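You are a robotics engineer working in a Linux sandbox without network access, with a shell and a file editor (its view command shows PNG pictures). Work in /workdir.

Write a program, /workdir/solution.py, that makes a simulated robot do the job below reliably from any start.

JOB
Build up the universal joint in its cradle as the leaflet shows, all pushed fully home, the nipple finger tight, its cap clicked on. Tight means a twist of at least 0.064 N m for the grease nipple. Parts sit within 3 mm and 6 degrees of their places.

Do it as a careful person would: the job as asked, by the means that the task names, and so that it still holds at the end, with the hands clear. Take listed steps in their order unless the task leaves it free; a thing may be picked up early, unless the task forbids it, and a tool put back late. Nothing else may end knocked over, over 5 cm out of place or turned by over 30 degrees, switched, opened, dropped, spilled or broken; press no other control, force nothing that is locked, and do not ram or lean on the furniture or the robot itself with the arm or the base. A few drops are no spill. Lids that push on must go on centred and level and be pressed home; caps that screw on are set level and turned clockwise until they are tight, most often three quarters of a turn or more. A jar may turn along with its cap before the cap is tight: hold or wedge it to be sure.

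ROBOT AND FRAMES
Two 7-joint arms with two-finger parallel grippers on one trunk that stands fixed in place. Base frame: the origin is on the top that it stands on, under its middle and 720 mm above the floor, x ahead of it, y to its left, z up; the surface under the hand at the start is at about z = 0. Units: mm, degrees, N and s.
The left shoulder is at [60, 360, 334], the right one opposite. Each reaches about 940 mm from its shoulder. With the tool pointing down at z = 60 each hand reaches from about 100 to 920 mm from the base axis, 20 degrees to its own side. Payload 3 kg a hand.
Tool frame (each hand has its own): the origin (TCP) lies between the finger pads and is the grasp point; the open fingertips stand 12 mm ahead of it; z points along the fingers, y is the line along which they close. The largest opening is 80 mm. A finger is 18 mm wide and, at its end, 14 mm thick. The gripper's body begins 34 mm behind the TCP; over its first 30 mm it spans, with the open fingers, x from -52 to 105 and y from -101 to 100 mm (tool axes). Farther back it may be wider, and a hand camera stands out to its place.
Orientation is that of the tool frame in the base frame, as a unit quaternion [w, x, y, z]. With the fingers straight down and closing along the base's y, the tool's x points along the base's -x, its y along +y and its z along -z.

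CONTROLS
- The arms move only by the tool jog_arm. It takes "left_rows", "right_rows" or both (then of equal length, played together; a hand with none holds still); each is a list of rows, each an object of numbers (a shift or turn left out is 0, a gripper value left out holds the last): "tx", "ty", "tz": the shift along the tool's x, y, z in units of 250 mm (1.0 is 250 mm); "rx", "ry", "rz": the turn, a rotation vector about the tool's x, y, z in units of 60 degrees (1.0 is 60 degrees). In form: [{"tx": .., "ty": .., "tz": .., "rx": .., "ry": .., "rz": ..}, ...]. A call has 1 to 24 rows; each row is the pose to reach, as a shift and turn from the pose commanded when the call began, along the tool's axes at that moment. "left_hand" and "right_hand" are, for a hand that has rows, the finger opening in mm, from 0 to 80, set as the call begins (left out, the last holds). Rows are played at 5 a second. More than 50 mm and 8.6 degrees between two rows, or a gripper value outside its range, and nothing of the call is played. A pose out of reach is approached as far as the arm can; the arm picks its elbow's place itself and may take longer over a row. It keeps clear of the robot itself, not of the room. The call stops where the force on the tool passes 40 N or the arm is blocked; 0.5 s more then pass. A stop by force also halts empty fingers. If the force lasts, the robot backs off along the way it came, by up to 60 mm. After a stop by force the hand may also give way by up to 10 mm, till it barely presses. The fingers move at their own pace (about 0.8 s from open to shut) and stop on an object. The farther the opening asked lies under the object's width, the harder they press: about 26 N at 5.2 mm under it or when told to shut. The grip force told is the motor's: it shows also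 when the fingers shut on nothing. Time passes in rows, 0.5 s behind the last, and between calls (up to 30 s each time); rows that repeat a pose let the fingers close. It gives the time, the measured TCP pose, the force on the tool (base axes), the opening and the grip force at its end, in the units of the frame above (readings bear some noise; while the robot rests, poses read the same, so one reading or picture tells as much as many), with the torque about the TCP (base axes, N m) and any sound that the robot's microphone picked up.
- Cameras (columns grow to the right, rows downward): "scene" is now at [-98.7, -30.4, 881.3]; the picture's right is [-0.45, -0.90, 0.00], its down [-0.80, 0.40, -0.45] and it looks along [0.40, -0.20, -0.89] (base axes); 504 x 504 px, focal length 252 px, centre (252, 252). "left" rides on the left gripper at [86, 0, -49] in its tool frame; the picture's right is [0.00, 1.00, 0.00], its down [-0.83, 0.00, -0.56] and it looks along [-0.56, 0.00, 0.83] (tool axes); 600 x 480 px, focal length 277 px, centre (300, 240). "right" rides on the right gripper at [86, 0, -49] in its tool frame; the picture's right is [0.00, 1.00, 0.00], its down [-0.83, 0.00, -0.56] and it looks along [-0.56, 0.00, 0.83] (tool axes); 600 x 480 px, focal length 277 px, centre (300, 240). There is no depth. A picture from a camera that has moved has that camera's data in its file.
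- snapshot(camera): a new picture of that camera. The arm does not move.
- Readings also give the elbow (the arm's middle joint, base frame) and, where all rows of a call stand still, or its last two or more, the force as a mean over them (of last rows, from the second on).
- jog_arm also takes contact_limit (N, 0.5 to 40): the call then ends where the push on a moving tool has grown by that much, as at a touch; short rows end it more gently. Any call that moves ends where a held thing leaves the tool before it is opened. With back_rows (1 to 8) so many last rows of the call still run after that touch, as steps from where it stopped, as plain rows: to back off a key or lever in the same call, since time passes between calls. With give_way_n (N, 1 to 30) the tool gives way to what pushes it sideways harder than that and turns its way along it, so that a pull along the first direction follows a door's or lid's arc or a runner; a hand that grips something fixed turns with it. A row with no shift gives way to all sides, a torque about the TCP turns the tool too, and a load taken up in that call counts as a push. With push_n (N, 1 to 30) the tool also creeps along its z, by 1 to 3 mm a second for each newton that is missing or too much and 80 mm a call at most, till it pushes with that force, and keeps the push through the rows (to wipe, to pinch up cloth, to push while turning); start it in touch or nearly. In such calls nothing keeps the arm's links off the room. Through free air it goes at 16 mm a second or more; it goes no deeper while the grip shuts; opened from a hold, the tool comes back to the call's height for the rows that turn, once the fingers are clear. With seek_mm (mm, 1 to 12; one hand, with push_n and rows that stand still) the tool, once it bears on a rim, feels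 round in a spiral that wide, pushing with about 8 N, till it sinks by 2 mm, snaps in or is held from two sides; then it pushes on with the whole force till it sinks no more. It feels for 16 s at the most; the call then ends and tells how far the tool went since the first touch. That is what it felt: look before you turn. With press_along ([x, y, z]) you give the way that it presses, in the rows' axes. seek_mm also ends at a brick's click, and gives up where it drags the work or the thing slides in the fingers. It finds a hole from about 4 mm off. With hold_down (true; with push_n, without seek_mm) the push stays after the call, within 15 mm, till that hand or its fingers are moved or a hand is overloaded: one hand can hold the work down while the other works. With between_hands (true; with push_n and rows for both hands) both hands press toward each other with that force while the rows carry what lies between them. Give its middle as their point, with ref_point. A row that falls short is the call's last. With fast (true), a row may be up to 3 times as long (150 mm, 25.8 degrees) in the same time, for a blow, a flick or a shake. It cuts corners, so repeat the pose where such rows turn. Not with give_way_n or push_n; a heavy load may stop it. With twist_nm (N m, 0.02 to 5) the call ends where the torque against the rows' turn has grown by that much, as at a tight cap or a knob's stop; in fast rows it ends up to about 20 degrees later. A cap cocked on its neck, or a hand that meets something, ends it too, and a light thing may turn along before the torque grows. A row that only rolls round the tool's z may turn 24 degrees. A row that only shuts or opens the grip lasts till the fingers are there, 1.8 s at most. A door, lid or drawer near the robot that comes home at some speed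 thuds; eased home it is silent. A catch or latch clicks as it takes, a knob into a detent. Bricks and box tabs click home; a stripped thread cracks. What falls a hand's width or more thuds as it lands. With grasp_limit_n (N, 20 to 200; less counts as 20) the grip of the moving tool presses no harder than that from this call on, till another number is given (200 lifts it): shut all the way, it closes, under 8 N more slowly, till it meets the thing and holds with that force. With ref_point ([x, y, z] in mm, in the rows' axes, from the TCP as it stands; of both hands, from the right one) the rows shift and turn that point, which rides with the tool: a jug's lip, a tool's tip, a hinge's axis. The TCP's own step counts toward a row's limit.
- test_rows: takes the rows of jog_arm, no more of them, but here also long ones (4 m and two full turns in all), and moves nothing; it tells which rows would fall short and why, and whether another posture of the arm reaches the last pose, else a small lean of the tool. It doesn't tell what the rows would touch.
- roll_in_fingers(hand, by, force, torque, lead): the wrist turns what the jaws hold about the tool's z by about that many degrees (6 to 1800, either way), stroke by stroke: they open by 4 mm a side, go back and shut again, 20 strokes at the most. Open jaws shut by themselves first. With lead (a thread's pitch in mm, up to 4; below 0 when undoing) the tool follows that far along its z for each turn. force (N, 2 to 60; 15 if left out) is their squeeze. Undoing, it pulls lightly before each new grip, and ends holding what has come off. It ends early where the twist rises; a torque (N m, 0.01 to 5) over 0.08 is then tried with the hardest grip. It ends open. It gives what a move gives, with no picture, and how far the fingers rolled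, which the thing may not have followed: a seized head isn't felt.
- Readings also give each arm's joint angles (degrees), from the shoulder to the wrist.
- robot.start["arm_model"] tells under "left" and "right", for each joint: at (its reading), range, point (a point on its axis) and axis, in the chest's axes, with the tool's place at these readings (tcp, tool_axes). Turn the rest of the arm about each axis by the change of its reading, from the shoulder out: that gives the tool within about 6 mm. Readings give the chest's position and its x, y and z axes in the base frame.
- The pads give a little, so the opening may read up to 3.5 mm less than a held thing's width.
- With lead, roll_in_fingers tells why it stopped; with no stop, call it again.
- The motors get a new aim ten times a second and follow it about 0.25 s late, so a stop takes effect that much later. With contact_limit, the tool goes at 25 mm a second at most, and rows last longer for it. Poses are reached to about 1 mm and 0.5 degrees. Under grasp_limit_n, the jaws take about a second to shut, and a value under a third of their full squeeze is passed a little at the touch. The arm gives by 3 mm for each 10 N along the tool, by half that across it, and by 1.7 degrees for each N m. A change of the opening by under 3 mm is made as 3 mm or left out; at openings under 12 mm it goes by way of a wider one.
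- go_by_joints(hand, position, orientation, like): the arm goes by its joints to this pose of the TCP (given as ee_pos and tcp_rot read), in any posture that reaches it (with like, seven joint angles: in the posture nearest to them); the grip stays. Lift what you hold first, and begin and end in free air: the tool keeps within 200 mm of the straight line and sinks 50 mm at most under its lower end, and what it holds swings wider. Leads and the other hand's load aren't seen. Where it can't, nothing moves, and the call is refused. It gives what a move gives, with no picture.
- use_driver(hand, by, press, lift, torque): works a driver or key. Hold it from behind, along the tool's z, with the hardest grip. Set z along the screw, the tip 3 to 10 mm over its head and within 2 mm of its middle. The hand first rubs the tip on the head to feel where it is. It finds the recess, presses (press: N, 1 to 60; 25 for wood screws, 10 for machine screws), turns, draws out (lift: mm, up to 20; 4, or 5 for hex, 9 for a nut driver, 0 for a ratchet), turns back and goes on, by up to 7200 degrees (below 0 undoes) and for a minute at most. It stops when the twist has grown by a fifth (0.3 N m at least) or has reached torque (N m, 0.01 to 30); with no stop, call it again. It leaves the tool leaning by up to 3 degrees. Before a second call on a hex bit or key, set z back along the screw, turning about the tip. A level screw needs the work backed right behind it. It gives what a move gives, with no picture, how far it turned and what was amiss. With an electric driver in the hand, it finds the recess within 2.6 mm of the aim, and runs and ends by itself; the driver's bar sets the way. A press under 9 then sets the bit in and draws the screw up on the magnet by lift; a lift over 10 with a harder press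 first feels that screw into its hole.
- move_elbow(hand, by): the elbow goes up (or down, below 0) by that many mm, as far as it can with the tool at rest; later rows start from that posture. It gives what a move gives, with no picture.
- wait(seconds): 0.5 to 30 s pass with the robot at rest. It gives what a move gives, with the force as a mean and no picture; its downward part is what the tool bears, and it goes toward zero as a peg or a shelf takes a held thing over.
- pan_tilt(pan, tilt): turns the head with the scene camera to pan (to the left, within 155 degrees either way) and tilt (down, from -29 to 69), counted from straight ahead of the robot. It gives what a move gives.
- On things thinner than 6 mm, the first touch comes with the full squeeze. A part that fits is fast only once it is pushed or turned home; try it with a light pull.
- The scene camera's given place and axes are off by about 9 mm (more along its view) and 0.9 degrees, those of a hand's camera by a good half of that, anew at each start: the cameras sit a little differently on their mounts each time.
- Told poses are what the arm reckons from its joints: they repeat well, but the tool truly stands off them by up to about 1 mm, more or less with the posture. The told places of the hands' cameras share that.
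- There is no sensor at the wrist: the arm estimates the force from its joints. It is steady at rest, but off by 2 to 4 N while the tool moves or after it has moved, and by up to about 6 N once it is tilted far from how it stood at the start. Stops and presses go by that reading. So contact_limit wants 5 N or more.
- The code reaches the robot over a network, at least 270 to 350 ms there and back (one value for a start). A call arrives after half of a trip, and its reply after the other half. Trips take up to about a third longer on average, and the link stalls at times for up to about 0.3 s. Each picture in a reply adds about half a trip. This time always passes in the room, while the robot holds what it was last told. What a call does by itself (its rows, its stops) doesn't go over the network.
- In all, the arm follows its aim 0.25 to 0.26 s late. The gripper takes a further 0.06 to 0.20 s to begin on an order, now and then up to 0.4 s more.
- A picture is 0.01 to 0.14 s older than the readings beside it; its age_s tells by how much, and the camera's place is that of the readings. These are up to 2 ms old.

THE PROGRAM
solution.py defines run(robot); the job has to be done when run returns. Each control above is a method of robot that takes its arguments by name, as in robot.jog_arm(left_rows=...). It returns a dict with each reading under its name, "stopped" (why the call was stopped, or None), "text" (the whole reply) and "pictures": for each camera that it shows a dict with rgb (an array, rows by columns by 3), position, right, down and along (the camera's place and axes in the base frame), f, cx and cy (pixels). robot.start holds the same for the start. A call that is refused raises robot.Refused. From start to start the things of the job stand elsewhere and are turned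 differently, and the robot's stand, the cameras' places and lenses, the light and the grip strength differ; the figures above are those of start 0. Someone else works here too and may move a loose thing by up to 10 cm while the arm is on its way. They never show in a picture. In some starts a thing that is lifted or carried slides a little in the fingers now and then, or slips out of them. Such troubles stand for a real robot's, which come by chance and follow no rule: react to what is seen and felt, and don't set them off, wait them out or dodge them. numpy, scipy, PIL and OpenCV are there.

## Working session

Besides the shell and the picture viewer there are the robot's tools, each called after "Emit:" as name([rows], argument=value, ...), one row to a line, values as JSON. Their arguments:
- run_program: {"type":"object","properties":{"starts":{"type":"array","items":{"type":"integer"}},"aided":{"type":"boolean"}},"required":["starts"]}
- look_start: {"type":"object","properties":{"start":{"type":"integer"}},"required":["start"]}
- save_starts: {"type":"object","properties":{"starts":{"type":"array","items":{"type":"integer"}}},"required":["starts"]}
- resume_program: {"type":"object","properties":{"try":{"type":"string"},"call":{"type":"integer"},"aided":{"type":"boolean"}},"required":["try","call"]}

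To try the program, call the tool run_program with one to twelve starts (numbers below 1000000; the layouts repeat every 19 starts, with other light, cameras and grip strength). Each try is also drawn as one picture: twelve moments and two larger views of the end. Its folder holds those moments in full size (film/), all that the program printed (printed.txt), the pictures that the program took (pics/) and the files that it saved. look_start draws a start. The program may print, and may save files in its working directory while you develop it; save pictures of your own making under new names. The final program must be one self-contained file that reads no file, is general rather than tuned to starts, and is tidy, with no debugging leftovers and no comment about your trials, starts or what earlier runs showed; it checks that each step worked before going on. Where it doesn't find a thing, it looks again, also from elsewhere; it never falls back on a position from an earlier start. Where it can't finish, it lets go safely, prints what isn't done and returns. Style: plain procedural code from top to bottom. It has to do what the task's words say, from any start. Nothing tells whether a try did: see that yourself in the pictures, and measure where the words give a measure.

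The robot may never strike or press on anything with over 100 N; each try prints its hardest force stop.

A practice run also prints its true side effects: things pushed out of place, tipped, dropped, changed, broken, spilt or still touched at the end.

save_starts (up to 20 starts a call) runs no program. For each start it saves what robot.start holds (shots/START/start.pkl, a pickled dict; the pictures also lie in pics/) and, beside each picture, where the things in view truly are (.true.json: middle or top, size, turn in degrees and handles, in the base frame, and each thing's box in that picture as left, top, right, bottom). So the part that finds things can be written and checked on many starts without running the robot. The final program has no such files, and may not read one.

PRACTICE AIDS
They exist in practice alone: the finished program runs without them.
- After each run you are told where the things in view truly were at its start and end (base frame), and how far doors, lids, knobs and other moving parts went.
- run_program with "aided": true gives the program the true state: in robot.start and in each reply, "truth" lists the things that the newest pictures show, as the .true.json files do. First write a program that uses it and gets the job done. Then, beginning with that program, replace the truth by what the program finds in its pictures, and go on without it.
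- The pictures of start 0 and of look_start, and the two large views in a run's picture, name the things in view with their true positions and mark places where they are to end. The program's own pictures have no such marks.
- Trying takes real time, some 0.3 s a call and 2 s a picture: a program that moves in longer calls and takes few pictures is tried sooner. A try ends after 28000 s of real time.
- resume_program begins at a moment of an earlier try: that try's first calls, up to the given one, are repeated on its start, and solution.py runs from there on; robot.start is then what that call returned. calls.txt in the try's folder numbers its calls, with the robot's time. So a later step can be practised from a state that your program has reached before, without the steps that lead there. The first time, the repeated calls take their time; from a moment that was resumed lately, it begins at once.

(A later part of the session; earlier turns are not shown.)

```bash
cd /workdir; for d in runs/025_* runs/02[0-4]_*; do f=$d/log.txt; [ -f $f ] || f=$d/printed.txt; if grep -aq "slipped out" $f; then echo "== $d"; grep -a -B5 -A1 "slipped out" $f | sed -e 's/J \[[^]]*\]//; s/  */ /g; s/, / /g' | cut -c1-170; grep -a -A5 "^LOST" $f | cut -c1-120; fi; done
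```

```text
== runs/025_start26
 jog l 792.1 [429.7 -304.4 29.0] e [0.2 -0.3 -0.2 0.3] F [-3.7 -0.6 3.7] op 13.0 28.7 
 jog l 794.4 [429.6 -304.6 139.7] e [-0.2 0.0 0.6 0.2] F [-3.4 0.2 3.0] op 13.0 29.4 
STEP cap [0. 0. 1.] [0. 0. 1.] left 794.4 calls 338
 begin left merit 0.97 at [ 330.1 -187.1 146.8] z [ 0. -0. -1.] x [ 0.48 -0.87 0. ]
 goq l 796.2 [499.2 -285.2 331.8] e [0.4 0.1 0.7 0.1] F [-1.3 -1.8 1.9] op 13.0 29.1 0 
The cap has slipped out of the fingers.
 goq l 797.8 [434.3 -260.5 270.2] e [104.2 -73.5 83.4 14.0] F [-1.7 -1.7 2.5] op 0.0 20.4 19 {'heard': 'thud' 'stopped (left hand)': 'the held thing left the tool; the co
LOST cap [0. 0. 1.] 801.0
   begin left merit 0.96 at [ 314.4 -255.9  264.2] z [ 0.28 -0.48 -0.83] x [ 0.41 -0.72  0.56]
   goq l 811.4 [314.5, -255.0, 264.3] e [0.1, 0.9, 0.1, 0.2] F [-2.1, -0.8, 1.0] op 0.0 20.4 J [66, 15, -1, 123, -20, 9,
   lost view 86
       dust cap [419.0, -196.0, 22.0] -132.0 0
   begin left merit 0.98 at [ 314.9 -125.9  264.1] z [ 0.28 -0.48 -0.83] x [ 0.41 -0.72  0.56]
== runs/025_start29
 jog l 50.1 [428.5 -109.8 39.7] e [0.3 -0.2 -0.2 0.3] F [1.0 0.4 1.4] op 18.6 0.0 
 jog l 51.9 [428.5 -109.7 39.9] e [0.3 -0.1 -0.0 0.3] F [0.4 -0.6 2.4] op 4.7 32.5 
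 jog l 54.1 [428.4 -109.4 150.3] e [-0.3 0.2 0.4 0.2] F [1.3 -1.1 0.1] op 4.7 32.3 
STEP dust ring [-1. -0. -0.] [-1. -0. -0.] left 54.1 calls 32
 begin left merit 0.92 at [ 258.7 -214.5 100.8] z [-0. -0. -1.] x [-0.01 -1. 0. ]
The dust ring has slipped out of the fingers.
 goq l 56.0 [433.1 -144.8 176.4] e [-12.1 79.1 -86.1 74.9] F [-1.2 -0.5 3.1] op 0.0 22.6 69 {'heard': 'thud' 'stopped (left hand)': 'the held thing left the tool; the com
--
 goq l 79.5 [321.6 -81.5 194.8] e [0.1 -0.1 -0.5 0.3] F [0.4 -0.5 2.2] op 0.0 21.6 4 
 goq l 81.9 [254.5 -108.3 100.3] e [-0.2 -0.5 0.1 0.2] F [0.7 -0.3 1.5] op 0.0 22.1 2 
 resting v14 dust ring [254.7 -87.14 33.17] [ 0.05 -0.9 -0.03] [ 1. -0.01 -0.01] support 0.86 contrast 0.87
 jog l 86.7 [255.0 -109.1 40.1] e [0.4 -0.4 -0.1 0.3] F [0.4 -1.0 1.4] op 18.0 0.1 
 jog l 88.5 [254.9 -109.0 40.1] e [0.3 -0.3 -0.1 0.3] F [0.2 -0.8 1.3] op 4.7 32.1 
The dust ring has slipped out of the fingers.
 jog l 90.5 [254.4 -108.7 137.1] e [-1.0 0.0 -13.1 0.2] F [0.0 -0.9 0.8] op 0.0 25.1 stopped in row 7 (left hand): the held thing left the tool; the comman
--
 begin left merit 1.27 at [313.2 -28. 39.7] z [-0. -0. -1.] x [ 0. 1. -0.]
 goq l 381.1 [313.3 -27.7 99.2] e [0.1 0.2 -0.5 0.2] F [-0.4 0.3 1.4] op 25.4 0.1 2 
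 resting v49 seal [312.81 -7.92 32.54] [-0.41 -1.56 -0.1 ] [1. 0. 0.] support 0.94 contrast 0.79
 jog l 385.8 [312.7 -30.0 39.6] e [-0.1 -0.5 0.0 0.2] F [0.1 -0.6 1.3] op 17.4 0.0 
 jog l 387.5 [312.8 -29.5 39.5] e [0.0 0.0 -0.1 0.2] F [0.5 -0.7 1.5] op 5.6 31.8 
The seal has slipped out of the fingers.
 jog l 389.9 [312.4 -29.3 149.9] e [0.1 0.2 0.3 0.2] F [-1.0 0.4 -0.2] op 0.0 24.8 stopped in row 7 (left hand): the held thing left the tool; the comman
LOST dust ring [-1. -0. -0.] 58.6
   begin left merit 0.92 at [ 292.4 -331.7  259.8] z [ 0.48 -0.28 -0.83] x [ 0.72 -0.41  0.56]
   goq l 67.2 [292.3, -331.8, 260.1] e [-0.1, -0.1, 0.3, 0.1] F [-1.2, -1.4, 1.5] op 0.0 21.9 J [82, 27, -9, 100, -36, 3
   lost view 11
       dust ring [255.0, -87.0, 33.0] -90.0 90
       dust ring [313.0, -87.0, 33.0] -90.0 90
--
LOST dust ring [0. 1. 0.] 93.7
   begin left merit 0.92 at [ 292.7 -331.5  259.9] z [ 0.48 -0.28 -0.83] x [ 0.72 -0.41  0.56]
   goq l 102.2 [292.0, -331.9, 259.9] e [-0.7, -0.4, -0.0, 0.3] F [-0.3, -2.3, 1.7] op 0.0 25.7 J [82, 27, -9, 100, -36,
   lost view 16
       dust ring [266.0, -348.0, 33.0] -88.0 90
       dust ring [313.0, -87.0, 33.0] -90.0 90
--
LOST seal [1. 0. 0.] 393.0
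   begin left merit 0.92 at [ 292.8 -331.   259.9] z [ 0.48 -0.28 -0.83] x [ 0.72 -0.41  0.56]
   goq l 403.8 [293.4, -331.0, 259.8] e [0.6, 0.0, -0.1, 0.3] F [-0.3, -1.6, 0.5] op 0.0 25.0 J [81, 27, -8, 100, -37, 3
   lost view 51
       rubber seal [330.0, -200.0, 94.0] 0.0 90
       rubber seal [313.0, -9.0, 33.0] -90.0 90
== runs/025_start33
 cross v22 [ 330.62 -186.3 93.89] [ 0. -0.06 -0.09] 0.73
 jog l 155.7 [401.1 -210.7 109.4] e [-0.4 0.1 -0.2 0.1] F [0.3 -0.4 2.4] op 4.0 41.2 
 cross v23 [ 330.65 -185.72 94.15] [ 0.01 -0.15 -0.18] 0.67
 held v23 dust ring 1 [-0.03 0. -0.02] 1.0 [0.2 0.1]
 jog l 158.2 [397.6 -210.2 110.4] e [0.1 0.1 0.5 0.1] F [1.0 -1.5 0.6] op 4.0 40.5 
The dust ring has slipped out of the fingers.
 jog l 162.4 [387.5 -210.7 110.5] e [3.0 -0.5 0.6 0.1] F [0.7 0.0 0.8] op 0.0 27.8 stopped in row 18 (left hand): the held thing left the tool; the comma
LOST dust ring [1. 0. 0.] 167.7
   begin left merit 0.93 at [ 290.8 -278.7  252.7] z [ 0.48 -0.28 -0.83] x [ 0.72 -0.41  0.56]
   goq l 177.2 [290.3, -278.4, 253.2] e [-0.5, 0.3, 0.5, 0.2] F [2.1, -2.2, 0.0] op 12.0 0.0 J [80, 19, -9, 113, -43, 29
   lost view 25
       dust ring [329.0, -152.0, 94.0] 2.0 90
       dust ring [313.0, -37.0, 33.0] -90.0 90
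== runs/025_start35
 goq l 45.8 [470.4 -191.4 259.8] e [0.2 -0.3 0.1 0.3] F [0.0 -0.1 -0.5] op 69.9 0.0 1 
 goq l 47.9 [319.8 -58.9 100.1] e [-0.8 0.2 0.2 0.3] F [1.0 0.5 -0.3] op 69.9 0.2 2 
 resting v9 dust ring [320.88 -37.96 32.86] [ 0.34 -0.42 -0.04] [ 1. -0.01 0.01] support 0.94 contrast 0.85
 jog l 52.8 [320.8 -59.9 40.2] e [0.1 -0.3 0.3 0.1] F [0.9 -1.8 -0.9] op 17.9 0.2 
 jog l 54.7 [320.8 -59.9 40.4] e [0.1 -0.3 0.5 0.0] F [0.8 -1.9 -0.1] op 4.6 36.7 
The dust ring has slipped out of the fingers.
 jog l 56.6 [320.1 -58.8 108.2] e [0.3 0.7 -41.7 0.1] F [0.8 0.6 -0.5] op 0.0 28.1 stopped in row 6 (left hand): the held thing left the tool; the comman
--
 jog l 100.7 [205.0 -59.3 40.2] e [0.5 0.3 0.2 0.2] F [0.8 -0.4 -1.5] op 18.1 0.1 
 jog l 102.6 [204.9 -59.3 40.2] e [0.4 0.3 0.2 0.2] F [0.9 -0.5 -1.3] op 4.4 36.0 
 jog l 104.9 [204.1 -59.3 149.9] e [-0.4 0.3 -0.1 0.2] F [0.3 0.0 -1.0] op 4.4 35.8 
STEP dust ring [0. 1. 0.] [0. 1. 0.] left 104.9 calls 61
 begin left merit 0.98 at [ 301.8 -115.1 101.6] z [-0. -0. -1.] x [-1. -0. 0.]
The dust ring has slipped out of the fingers.
 goq l 107.4 [271.8 -102.3 144.8] e [-30.1 12.8 3.2 25.4] F [0.7 -0.4 -1.2] op 0.0 27.9 22 {'heard': 'thud' 'stopped (left hand)': 'the held thing left the tool; the comm
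LOST dust ring [-1. -0. -0.] 65.3
   begin right merit 0.98 at [ 361.8 -280.6  246.6] z [-0.48 -0.28 -0.83] x [-0.72 -0.41  0.56]
   goq r 74.2 [362.0, -281.0, 246.4] e [0.2, -0.4, -0.2, 0.2] F [-0.1, 0.0, -0.5] op 69.7 0.1 J [16, -13, 2, 145, -6, 82
   lost view 11
       dust ring [205.0, -37.0, 33.0] -90.0 90
       dust ring [263.0, -37.0, 33.0] -90.0 90
--
LOST dust ring [0. 1. 0.] 110.0
   begin left merit 0.93 at [ 329.  -261.3  258.1] z [-0.28 -0.48 -0.83] x [-0.41 -0.72  0.56]
   goq l 117.6 [328.8, -261.4, 258.1] e [-0.2, -0.1, -0.0, 0.3] F [0.1, 0.6, 0.6] op 0.0 27.8 J [58, 20, 5, 108, 43, 41,
   lost view 16
       dust ring [240.0, -111.0, 18.0] -21.0 180
       dust ring [263.0, -37.0, 33.0] -90.0 90
== runs/022_start2
 jog l 94.3 [416.3 -138.8 38.3] e [0.2 0.5 0.1 0.4] F [1.1 -0.7 -0.3] op 4.8 20.0 
 jog l 96.5 [416.5 -138.8 147.2] e [-1.0 0.5 -1.0 0.1] F [-0.4 -0.3 0.9] op 4.8 20.0 
STEP dust ring [-1. -0. -0.] [-1. -0. -0.] left 96.5 calls 51
 begin left merit 0.91 at [ 244.6 -245. 98.9] z [-0.01 0. -1. ] x [ 0.01 -1. -0. ]
 goq l 99.7 [433.5 -254.3 259.9] e [-0.5 -0.4 -0.6 0.3] F [-0.8 -1.9 -0.6] op 4.8 19.9 0 
The dust ring has slipped out of the fingers.
 goq l 101.1 [408.8 -256.5 240.3] e [164.0 -11.3 101.4 68.4] F [-2.0 -1.8 0.4] op 0.0 15.7 48 {'heard': 'thud' 'stopped (left hand)': 'the held thing left the tool; the cgrep: runs/020_start3/printed.txt: No such file or directory
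```

```bash
cd /workdir; ls; wc -l src/*; cat dev/build.sh; ls dev; cat src/10_geometry.py src/20_arm.py src/30_room.py
```

```text
__pycache__
dev
m1.png
m2.png
pics
runs
shots
solution.py
src
start0
   75 src/10_geometry.py
  127 src/20_arm.py
  161 src/30_room.py
  247 src/40_motion.py
  227 src/50_vision.py
   78 src/55_models.py
  114 src/60_finding.py
  110 src/65_measuring.py
  109 src/67_searching.py
  200 src/70_grips.py
  294 src/80_steps.py
   48 src/90_run.py
   45 src/dev_helpers.py
 1835 total
#!/bin/bash
# dev/build.sh [final] [extra.py]
cd /workdir
if [ "$1" = final ]; then
  cat src/[0-9]*.py | grep -v '# DEV$' | python3 -c "
import sys,re
s=sys.stdin.read()
s=re.sub(r'\n{4,}','\n\n\n',s).rstrip('\n')+'\n'
open('solution.py','w').write(s)"
else
  cat src/[0-8]*.py src/dev_helpers.py src/9*.py $1 > solution.py
fi
python3 -m py_compile solution.py
ba.py
build.sh
cal_left0.pkl
dv.py
e1.py
ed.py
edge.py
embed.py
exp.sh
fake.py
geo2.py
geo_cross.py
geo_fing.py
ik.py
kin.py
layouts.py
lg.sh
lib0.py
lib1.py
mock.py
mont.py
mount0.pkl
show.py
sl.sh
src_v1
src_v2
t.py
t_c2.py
t_c3.py
t_cal.py
t_cap.py
t_cap2.py
t_cap3.py
t_cap4.py
t_col.py
t_col2.py
t_cover.py
t_cups.py
t_fing.py
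t_held.py
t_kit.py
t_lens.py
t_map.py
t_models.py
t_models2.py
t_models3.py
t_models4.py
t_probe.py
t_share.py
t_slot.py
t_spot.py
t_spot2.py
t_spot3.py
t_wb.py
x.py
x_drop.py
x_probe.py
x_probe2.py
x_rand.py
x_short.py
x_tol.py
"""Builds up the universal joint: dust rings, seals, needle cups, grease nipple, dust cap.

Lengths are in mm and angles in degrees. A pose is a pair (position, rotation matrix) in the base frame.
"""
import itertools

import cv2
import numpy as np
from scipy.optimize import least_squares
from scipy.spatial.transform import Rotation

X, Y, Z = np.eye(3)
HANDS = ("left", "right")
STATE = {}


# ---------------------------------------------------------------- geometry

def unit(v):
    v = np.asarray(v, float)
    return v / np.maximum(np.linalg.norm(v, axis=-1, keepdims=True), 1e-9)


def length(v):
    return np.linalg.norm(v, axis=-1)


def turn(vector):
    """Rotation matrices of rotation vectors."""
    return Rotation.from_rotvec(np.asarray(vector, float), degrees=True).as_matrix()


def turn_vector(matrix):
    return Rotation.from_matrix(matrix).as_rotvec(degrees=True)


def about(axis, angles):
    """Rotation matrices about one of the coordinate axes."""
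    return turn(np.multiply.outer(angles, axis))


def swing(a, b):
    """The smallest rotation that takes direction a to direction b."""
    normal = np.cross(unit(a), unit(b))
    return turn(unit(normal) * np.degrees(np.arctan2(length(normal), unit(a) @ unit(b))))


def angle_between(a, b):
    return np.degrees(np.arccos(np.clip(unit(a) @ unit(b), -1, 1)))


def compose(a, b):
    return a[0] + a[1] @ b[0], a[1] @ b[1]


def inverse(a):
    return -a[1].T @ a[0], a[1].T


def shifted(pose, by):
    return pose[0] + by, pose[1]


def place(pose, points):
    return pose[0] + np.asarray(points, float) @ pose[1].T


def moved(cylinders, pose):
    return [(place(pose, centre), pose[1] @ axis, *sizes) for centre, axis, *sizes in cylinders]


def spun(pose, angle):
    """A pose turned about its own z."""
    return pose[0], pose[1] @ about(Z, angle)


# ---------------------------------------------------------------- the arms

# The left arm is reckoned as the mirror image of the right one.
MIRROR = {"left": np.diag([1.0, -1.0, 1.0]), "right": np.eye(3)}
DOWN = np.diag([-1.0, 1.0, -1.0])
UPPER_ARM = np.array([82.5, 0.0, 316.0])
FOREARM = np.array([-82.5, 0.0, 384.0])
WRIST_TO_TCP = np.array([88.0, 0.0, -207.0])
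LIMITS = np.array([[-164, 164], [-99, 99], [-164, 164], [6, 174], [-164, 164], [-33, 179], [-209, 119]], float)
PARKED = {"left": np.array([-10, -20, 0, 125, 0, 75, -10.0]), "right": np.array([15, -45, 0, 110, 0, 115, 0.0])}
FINGERTIP = 12.0
PAD_HALF_WIDTH = 8.6

# Balls (x, y, z, radius) that fill the links, each in its own frame.
SHOULDER_BALLS = [(0, -65, 0, 60), (0, 0, 0, 60), (0, 65, 0, 60)]
UPPER_BALLS = [(0, 0, 70, 58), (0, 0, 140, 58), (0, 0, 210, 58), (82, -55, 316, 58), (82, 55, 316, 58)]
FOREARM_BALLS = [(-82, 0, 100, 58), (-82, 0, 170, 56), (-82, 0, 240, 50)]
WRIST_BALLS = [(0, y, z, 48) for y in (-60, 60) for z in (-80, 0)]
FLANGE_BALLS = [(88, 0, z, 45) for z in (40, 0, -40, -80)]
HAND_BALLS = ([(x, y, -46, 12) for x in (-12, 12) for y in np.linspace(-90, 90, 19)]
              + [(0, y, -74, 29) for y in np.linspace(-75, 75, 7)]
              + [(92, 0, -72, 22), (55, 0, -80, 20), (-38, 0, -66, 20), (0, -62, -122, 26), (0, 62, -122, 26)])


def finger_balls(opening):
    pads = [(x, y, z, 3) for x in (-6, 0, 6) for y in (3, 11.4) for z in (9, 3, -3)]
    shanks = [(0, 13, -14, 10), (0, 17, -26, 11)]
    return np.array([(x, side * (y + opening / 2), z, r) for side in (-1, 1) for x, y, z, r in pads + shanks])


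def link_frames(hand, joints):
    """Origins and axes of shoulder, upper arm, forearm, wrist, flange and tool for many postures."""
    q = np.atleast_2d(joints)
    shoulder = np.tile(STATE["shoulder"][hand] @ MIRROR[hand], (len(q), 1))
    r1 = about(Z, q[:, 0])
    r3 = r1 @ about(Y, q[:, 1]) @ about(Z, q[:, 2])
    r4 = r3 @ about(Y, q[:, 3])
    r5 = r4 @ about(Z, q[:, 4])
    r6 = r5 @ about(Y, q[:, 5] - 180)
    elbow = shoulder + r3 @ UPPER_ARM
    wrist = elbow + r4 @ FOREARM
    frames = [(shoulder, r1), (shoulder, r3), (elbow, r4), (wrist, r5), (wrist, r6),
              (wrist + r6 @ WRIST_TO_TCP, r6 @ about(Z, -q[:, 6]) @ DOWN)]
    return [(p @ MIRROR[hand], MIRROR[hand] @ r @ MIRROR[hand]) for p, r in frames]


def tool_at(hand, joints):
    position, axes = link_frames(hand, joints)[-1]
    return position[0], axes[0]


def postures(hand, pose):
    """The joint angles that reach a tool pose, sampled along the last joint."""
    mirror = MIRROR[hand]
    q7 = np.arange(LIMITS[6, 0], LIMITS[6, 1], 2.5)
    r6 = mirror @ pose[1] @ mirror @ DOWN @ about(Z, q7)
    wrist = mirror @ (pose[0] - STATE["shoulder"][hand]) - r6 @ WRIST_TO_TCP
    upper, fore = length(UPPER_ARM), length(FOREARM)
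    cosine = (upper ** 2 + fore ** 2 - length(wrist) ** 2) / (2 * upper * fore)
    q4 = 180 - np.degrees(np.arccos(np.clip(cosine, -1, 1))) + angle_between(UPPER_ARM, FOREARM)
    from_forearm = about(Y, -q4) @ UPPER_ARM + FOREARM
    from_flange = np.einsum("nji,nj->ni", r6, wrist)
    sine = from_flange[:, 1] / from_forearm[:, 0]
    possible = (abs(cosine) < 1) & (abs(sine) < 1)
    roll = np.degrees(np.arcsin(np.clip(sine, -1, 1)))
    found = []
    for q5 in (-roll, roll % 360 - 180):
        from_wrist = np.einsum("nji,nj->ni", about(Z, q5), from_forearm)
        bend = np.degrees(np.arctan2(from_wrist[:, 0], from_wrist[:, 2])
                          - np.arctan2(from_flange[:, 0], from_flange[:, 2]))
        r3 = r6 @ about(Y, -bend) @ about(Z, -q5) @ about(Y, -q4)
        for sign in (1, -1):
            shoulder = np.degrees([np.arctan2(sign * r3[:, 1, 2], sign * r3[:, 0, 2]),
                                   sign * np.arccos(np.clip(r3[:, 2, 2], -1, 1)),
                                   np.arctan2(sign * r3[:, 2, 1], -sign * r3[:, 2, 0])])
            found.append(np.c_[shoulder.T, q4, q5, bend % 360 - 180, q7][possible])
    found = np.vstack(found)
    return found[joint_room(found) > 2]


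def joint_room(joints):
    """Degrees left to the nearest joint limit or to the stretched elbow."""
    room = np.minimum(joints - LIMITS[:, 0], LIMITS[:, 1] - joints).min(axis=-1)
    return np.minimum(room, joints[..., 3] - 38)


def balls_of(frames, groups):
    """Centres (postures, balls, 3) and radii of groups of balls that ride on these frames."""
    groups = [np.array(group, float) for group in groups]
    centres = [p[:, None] + group[:, :3] @ r.transpose(0, 2, 1) for (p, r), group in zip(frames, groups)]
    return np.concatenate(centres, axis=1), np.concatenate([group[:, 3] for group in groups])


def ball_gap(a, b):
    """The smallest gap between two sets of balls, for each posture."""
    p, q = a[0].astype(np.float32), b[0].astype(np.float32)
    square = (p * p).sum(-1)[:, :, None] + (q * q).sum(-1)[:, None] - 2 * p @ q.transpose(0, 2, 1)
    return (np.sqrt(abs(square)) - np.add.outer(a[1], b[1], dtype=np.float32)).min(axis=(1, 2))


def cylinder_gap(balls, cylinders):
    """The smallest gap between balls and cylinders (centre, axis, half length, radius), for each posture."""
    centre, axis, half, radius = (np.array(column, float) for column in zip(*cylinders))
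    along = balls[0] @ axis.T - (centre * axis).sum(1)
    square = (balls[0] ** 2).sum(-1)[..., None] - 2 * balls[0] @ centre.T + (centre ** 2).sum(1)
    axial, radial = abs(along) - half, np.sqrt(np.maximum(square - along ** 2, 0)) - radius
    gap = np.hypot(np.maximum(axial, 0), np.maximum(radial, 0)) + np.minimum(np.maximum(axial, radial), 0)
    return (gap - balls[1][:, None]).min(axis=(1, 2))


def robot_gap(hand, frames, other_joints):
    """How clear an arm is of itself, the bases, the mast and the other arm."""
    links = [SHOULDER_BALLS, UPPER_BALLS, FOREARM_BALLS, WRIST_BALLS, FLANGE_BALLS, HAND_BALLS[::3] + HAND_BALLS[-5:]]
    fixed = [((-60, 0, 450), Z, 450, 60)]
    for x, y, z in STATE["shoulder"].values():
        fixed += [((x, y, z - 100), Z, 100, 55), ((x, y, z - 260), Z, 74, 78)]
    outer = balls_of(frames[2:], links[2:])
    other = balls_of(link_frames(other_hand(hand), other_joints), links)
    return np.min([cylinder_gap(outer, fixed),
                   ball_gap(balls_of(frames[3:], links[3:]), balls_of(frames[:2], links[:2])),
                   ball_gap(balls_of(frames[1:], links[1:]), other)], axis=0)


def other_hand(hand):
    return HANDS[hand == "left"]


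# ---------------------------------------------------------------- the kit

# The kit's frame lies in the middle of the cross: z up, x the way that the closed ends of the cups face.
BOARD_TOP = -79.0
BOARD_THICKNESS = 15.0
BOARD_CORNERS = np.array([[-120.0, -264.0], [160.0, 256.0]])
JOURNALS = np.array([-X, Y, X, -Y])
JOURNAL_END = 64.0
JOURNAL_RADIUS = 11.0
CROSS_TOP = 17.0
PINS = [((x, y, -5), Z, 13, 3) for x in (-19.5, 19.5) for y in (-19.5, 19.5)]
CROSS_CYLINDERS = ([((0, 0, -76), Z, 3, 42), ((0, 0, -45), Z, 28, 28), ((0, 0, 0), Z, CROSS_TOP, 22)] + PINS
                   + [((0, 0, 0), axis, half, radius) for axis in (X, Y) for half, radius in ((64, 11), (31, 15))])
NIPPLE_CYLINDERS = [((0, 0, -5.25), Z, 7.75, 8.5), ((0, 0, 0), Z, 13, 4)]

# For each kind of part: its radius, half its length, its width across, and how far from the middle of the cross
# it sits when home.
RADIUS = {"dust ring": 18.0, "seal": 17.5, "cup": 19.0, "nipple": 8.5, "cap": 7.0}
HALF = {"dust ring": 2.5, "seal": 3.0, "cup": 13.5, "nipple": 13.0, "cap": 7.0}
WIDTH = {"dust ring": 36.0, "seal": 35.0, "cup": 38.0, "nipple": 15.0, "cap": 14.0}
HOME = {"dust ring": 33.5, "seal": 39.0, "cup": 55.5, "nipple": 23.0, "cap": 33.0}
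RINGS = ("dust ring", "seal")
HOLDERS = {"dust ring": [(x, 149.0, -61.0) for x in (99.0, 41.0, -17.0, -75.0)],
           "seal": [(x, 229.0, -61.5) for x in (99.0, 41.0, -17.0, -75.0)],
           "cup": [(x, y, -60.0) for x in (20.0, -65.0) for y in (-229.0, -149.0)],
           "nipple": [(105.0, -150.0, -61.0)],
           "cap": []}
FREE_SPOTS = [(110.0, 60.0, BOARD_TOP), (110.0, -70.0, BOARD_TOP), (-70.0, 85.0, BOARD_TOP)]

# A part is a dict: its kind, what it is "on" (the kit, the cross, a hand, or None if it is lost), its pose there,
# the axes of the cross that are its goal and its seat for now, how often it would not go on, whether it is fast
# (tight or clicked on), and whether it is home. A part's z is its own axis, which points away from the cross.


def upright(axis):
    """Axes with z along a direction and x as far up as can be."""
    side = unit(np.cross(axis, Z)) if abs(axis[2]) < 0.99 else unit(np.cross(axis, X))
    return np.column_stack([np.cross(side, axis), side, axis])


def holder_poses(kind):
    return [(np.array(centre), about(Z, 30) if kind == "nipple" else upright(X)) for centre in HOLDERS[kind]]


def list_parts():
    """All parts in the order of the leaflet. The cap has no holder, so it has yet to be found."""
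    return [{"kind": kind, "on": "kit" if HOLDERS[kind] else None, "pose": pose, "goal": None, "seat": None,
             "misses": 0, "fast": False, "home": False}
            for kind in HOLDERS for pose in holder_poses(kind) or [(X * 20, np.eye(3))]]


def frame_of(name):
    return tool_pose(name) if name in HANDS else STATE[name or "kit"]


def pose_of(part):
    return compose(frame_of(part["on"]), part["pose"])


def note_pose(part, on, pose):
    part.update(on=on, pose=compose(inverse(frame_of(on)), pose))


def note_lost(part):
    """A lost part keeps the pose in which it was last known."""
    note_pose(part, None, pose_of(part))
    part.update(home=False, fast=False)


def is_pinch(grip):
    """Whether the fingers close along the axis of the part."""
    return abs(grip[1][2, 1]) > 0.7


def width_in(kind, grip):
    return 2 * HALF[kind] if is_pinch(grip) else WIDTH[kind]


def parts_on(*names):
    return [part for part in STATE["parts"] if part["on"] in names]


def others(parts, without):
    return [part for part in parts if not any(part is gone for gone in without)]


def obstacles(without=()):
    """The cross, the holders and the parts, as cylinders."""
    slots = [((x + side * 5, y, BOARD_TOP + 5.5), Y, 20, 4.5)
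             for x, y, _ in HOLDERS["dust ring"] + HOLDERS["seal"] for side in (-1, 1)]
    frames = [wall for x, y, _ in HOLDERS["cup"] for side in (-1, 1)
              for wall in (((x, y + side * 18.5, BOARD_TOP + 5), X, 19.5, 2.5),
                           ((x + side * 17, y, BOARD_TOP + 6), Y, 20.5, 3))]
    stands = [((x, y, BOARD_TOP), Z, 13, 14) for x, y, _ in HOLDERS["nipple"]]
    things = moved(CROSS_CYLINDERS, STATE["cross"]) + moved(slots + frames + stands, STATE["kit"])
    for part in others(parts_on("kit", "cross"), without):
        shape = [((0, 0, 0), Z, HALF[part["kind"]], RADIUS[part["kind"]])]
        things += moved(NIPPLE_CYLINDERS if part["kind"] == "nipple" else shape, pose_of(part))
    return things


def off_board(points):
    """How far points lie beside the board."""
    flat = place(inverse(STATE["kit"]), points)[..., :2]
    return length(flat - np.clip(flat, *BOARD_CORNERS))


def over_cross(points):
    return length((points - STATE["cross"][0])[..., :2]) < 35


def on_ground(points):
    """The points under these on the board, on the table or on top of the cross."""
    level = np.where(over_cross(points), CROSS_TOP, BOARD_TOP - BOARD_THICKNESS * (off_board(points) > 0))
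    return points + np.multiply.outer(STATE["kit"][0][2] + level - points[..., 2], Z)


def resting_poses(kind, spot, pitches, step):
    """Poses in which a part touches the ground at a spot, with its axis pitched from the upright by these angles."""
    return [(spot + Z * (HALF[kind] * abs(axis[2]) + WIDTH[kind] / 2 * length(axis[:2])), upright(axis))
            for pitch in pitches
            for axis in about(Z, np.arange(0, 360, step if pitch % 180 else 360)) @ about(Y, pitch) @ Z]


def board_gap(balls):
    """The gap to the board and the table."""
    above = balls[0][..., 2] - STATE["kit"][0][2] - BOARD_TOP
    return (np.minimum(np.hypot(off_board(balls[0]), np.maximum(above, 0)), above + BOARD_THICKNESS) - balls[1]).min()


def ground_gap(balls, clutter):
    """The gap to the board and to whatever may stand round it, the higher the farther off.

    Beyond the row of seals the bench goes on, so taller things are allowed for there.
    """
    beyond = place(inverse(STATE["kit"]), balls[0])[..., 1] > BOARD_CORNERS[1, 1]
    height = np.clip(1.3 * (off_board(balls[0]) + beyond * balls[1] / 2 - 25), 0, np.maximum(clutter, beyond * 85))
    return (balls[0][..., 2] - balls[1] - height - STATE["kit"][0][2] - BOARD_TOP).min(axis=1)


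def grasp_gap(poses, openings, things):
    """How clear the hand is of these things and of the ground in these poses; below zero it would touch."""
    frame = [tuple(np.array(column) for column in zip(*poses))]
    body = balls_of(frame, [HAND_BALLS])
    fingers = balls_of(frame, [np.vstack([finger_balls(opening) for opening in openings])])
    if min(cylinder_gap(fingers, things).min(), board_gap(fingers)) < 0:
        return -1.0
    return min(cylinder_gap(body, things).min(), ground_gap(body, 15).min()) - 3


def travel_slack(hand, joints, things):
    """For many postures, how much more room there is than travelling needs: to the kit, and to the robot."""
    frames = link_frames(hand, joints)
    load = [(*part["pose"][0], 22) for part in parts_on(hand)]
    tool = np.vstack([HAND_BALLS, finger_balls(reading(hand, "opening"))[::2]] + load)
    balls = balls_of(frames[3:], [WRIST_BALLS, FLANGE_BALLS, tool])
    reach = 800 - length(frames[-1][0][:, :2] - STATE["kit"][0][:2] * 0.5)
    room = np.min([cylinder_gap(balls, things), ground_gap(balls, 265), reach], axis=0)
    return np.c_[room - 30, robot_gap(hand, frames, reading(other_hand(hand), "joint angles")) - 40]
```

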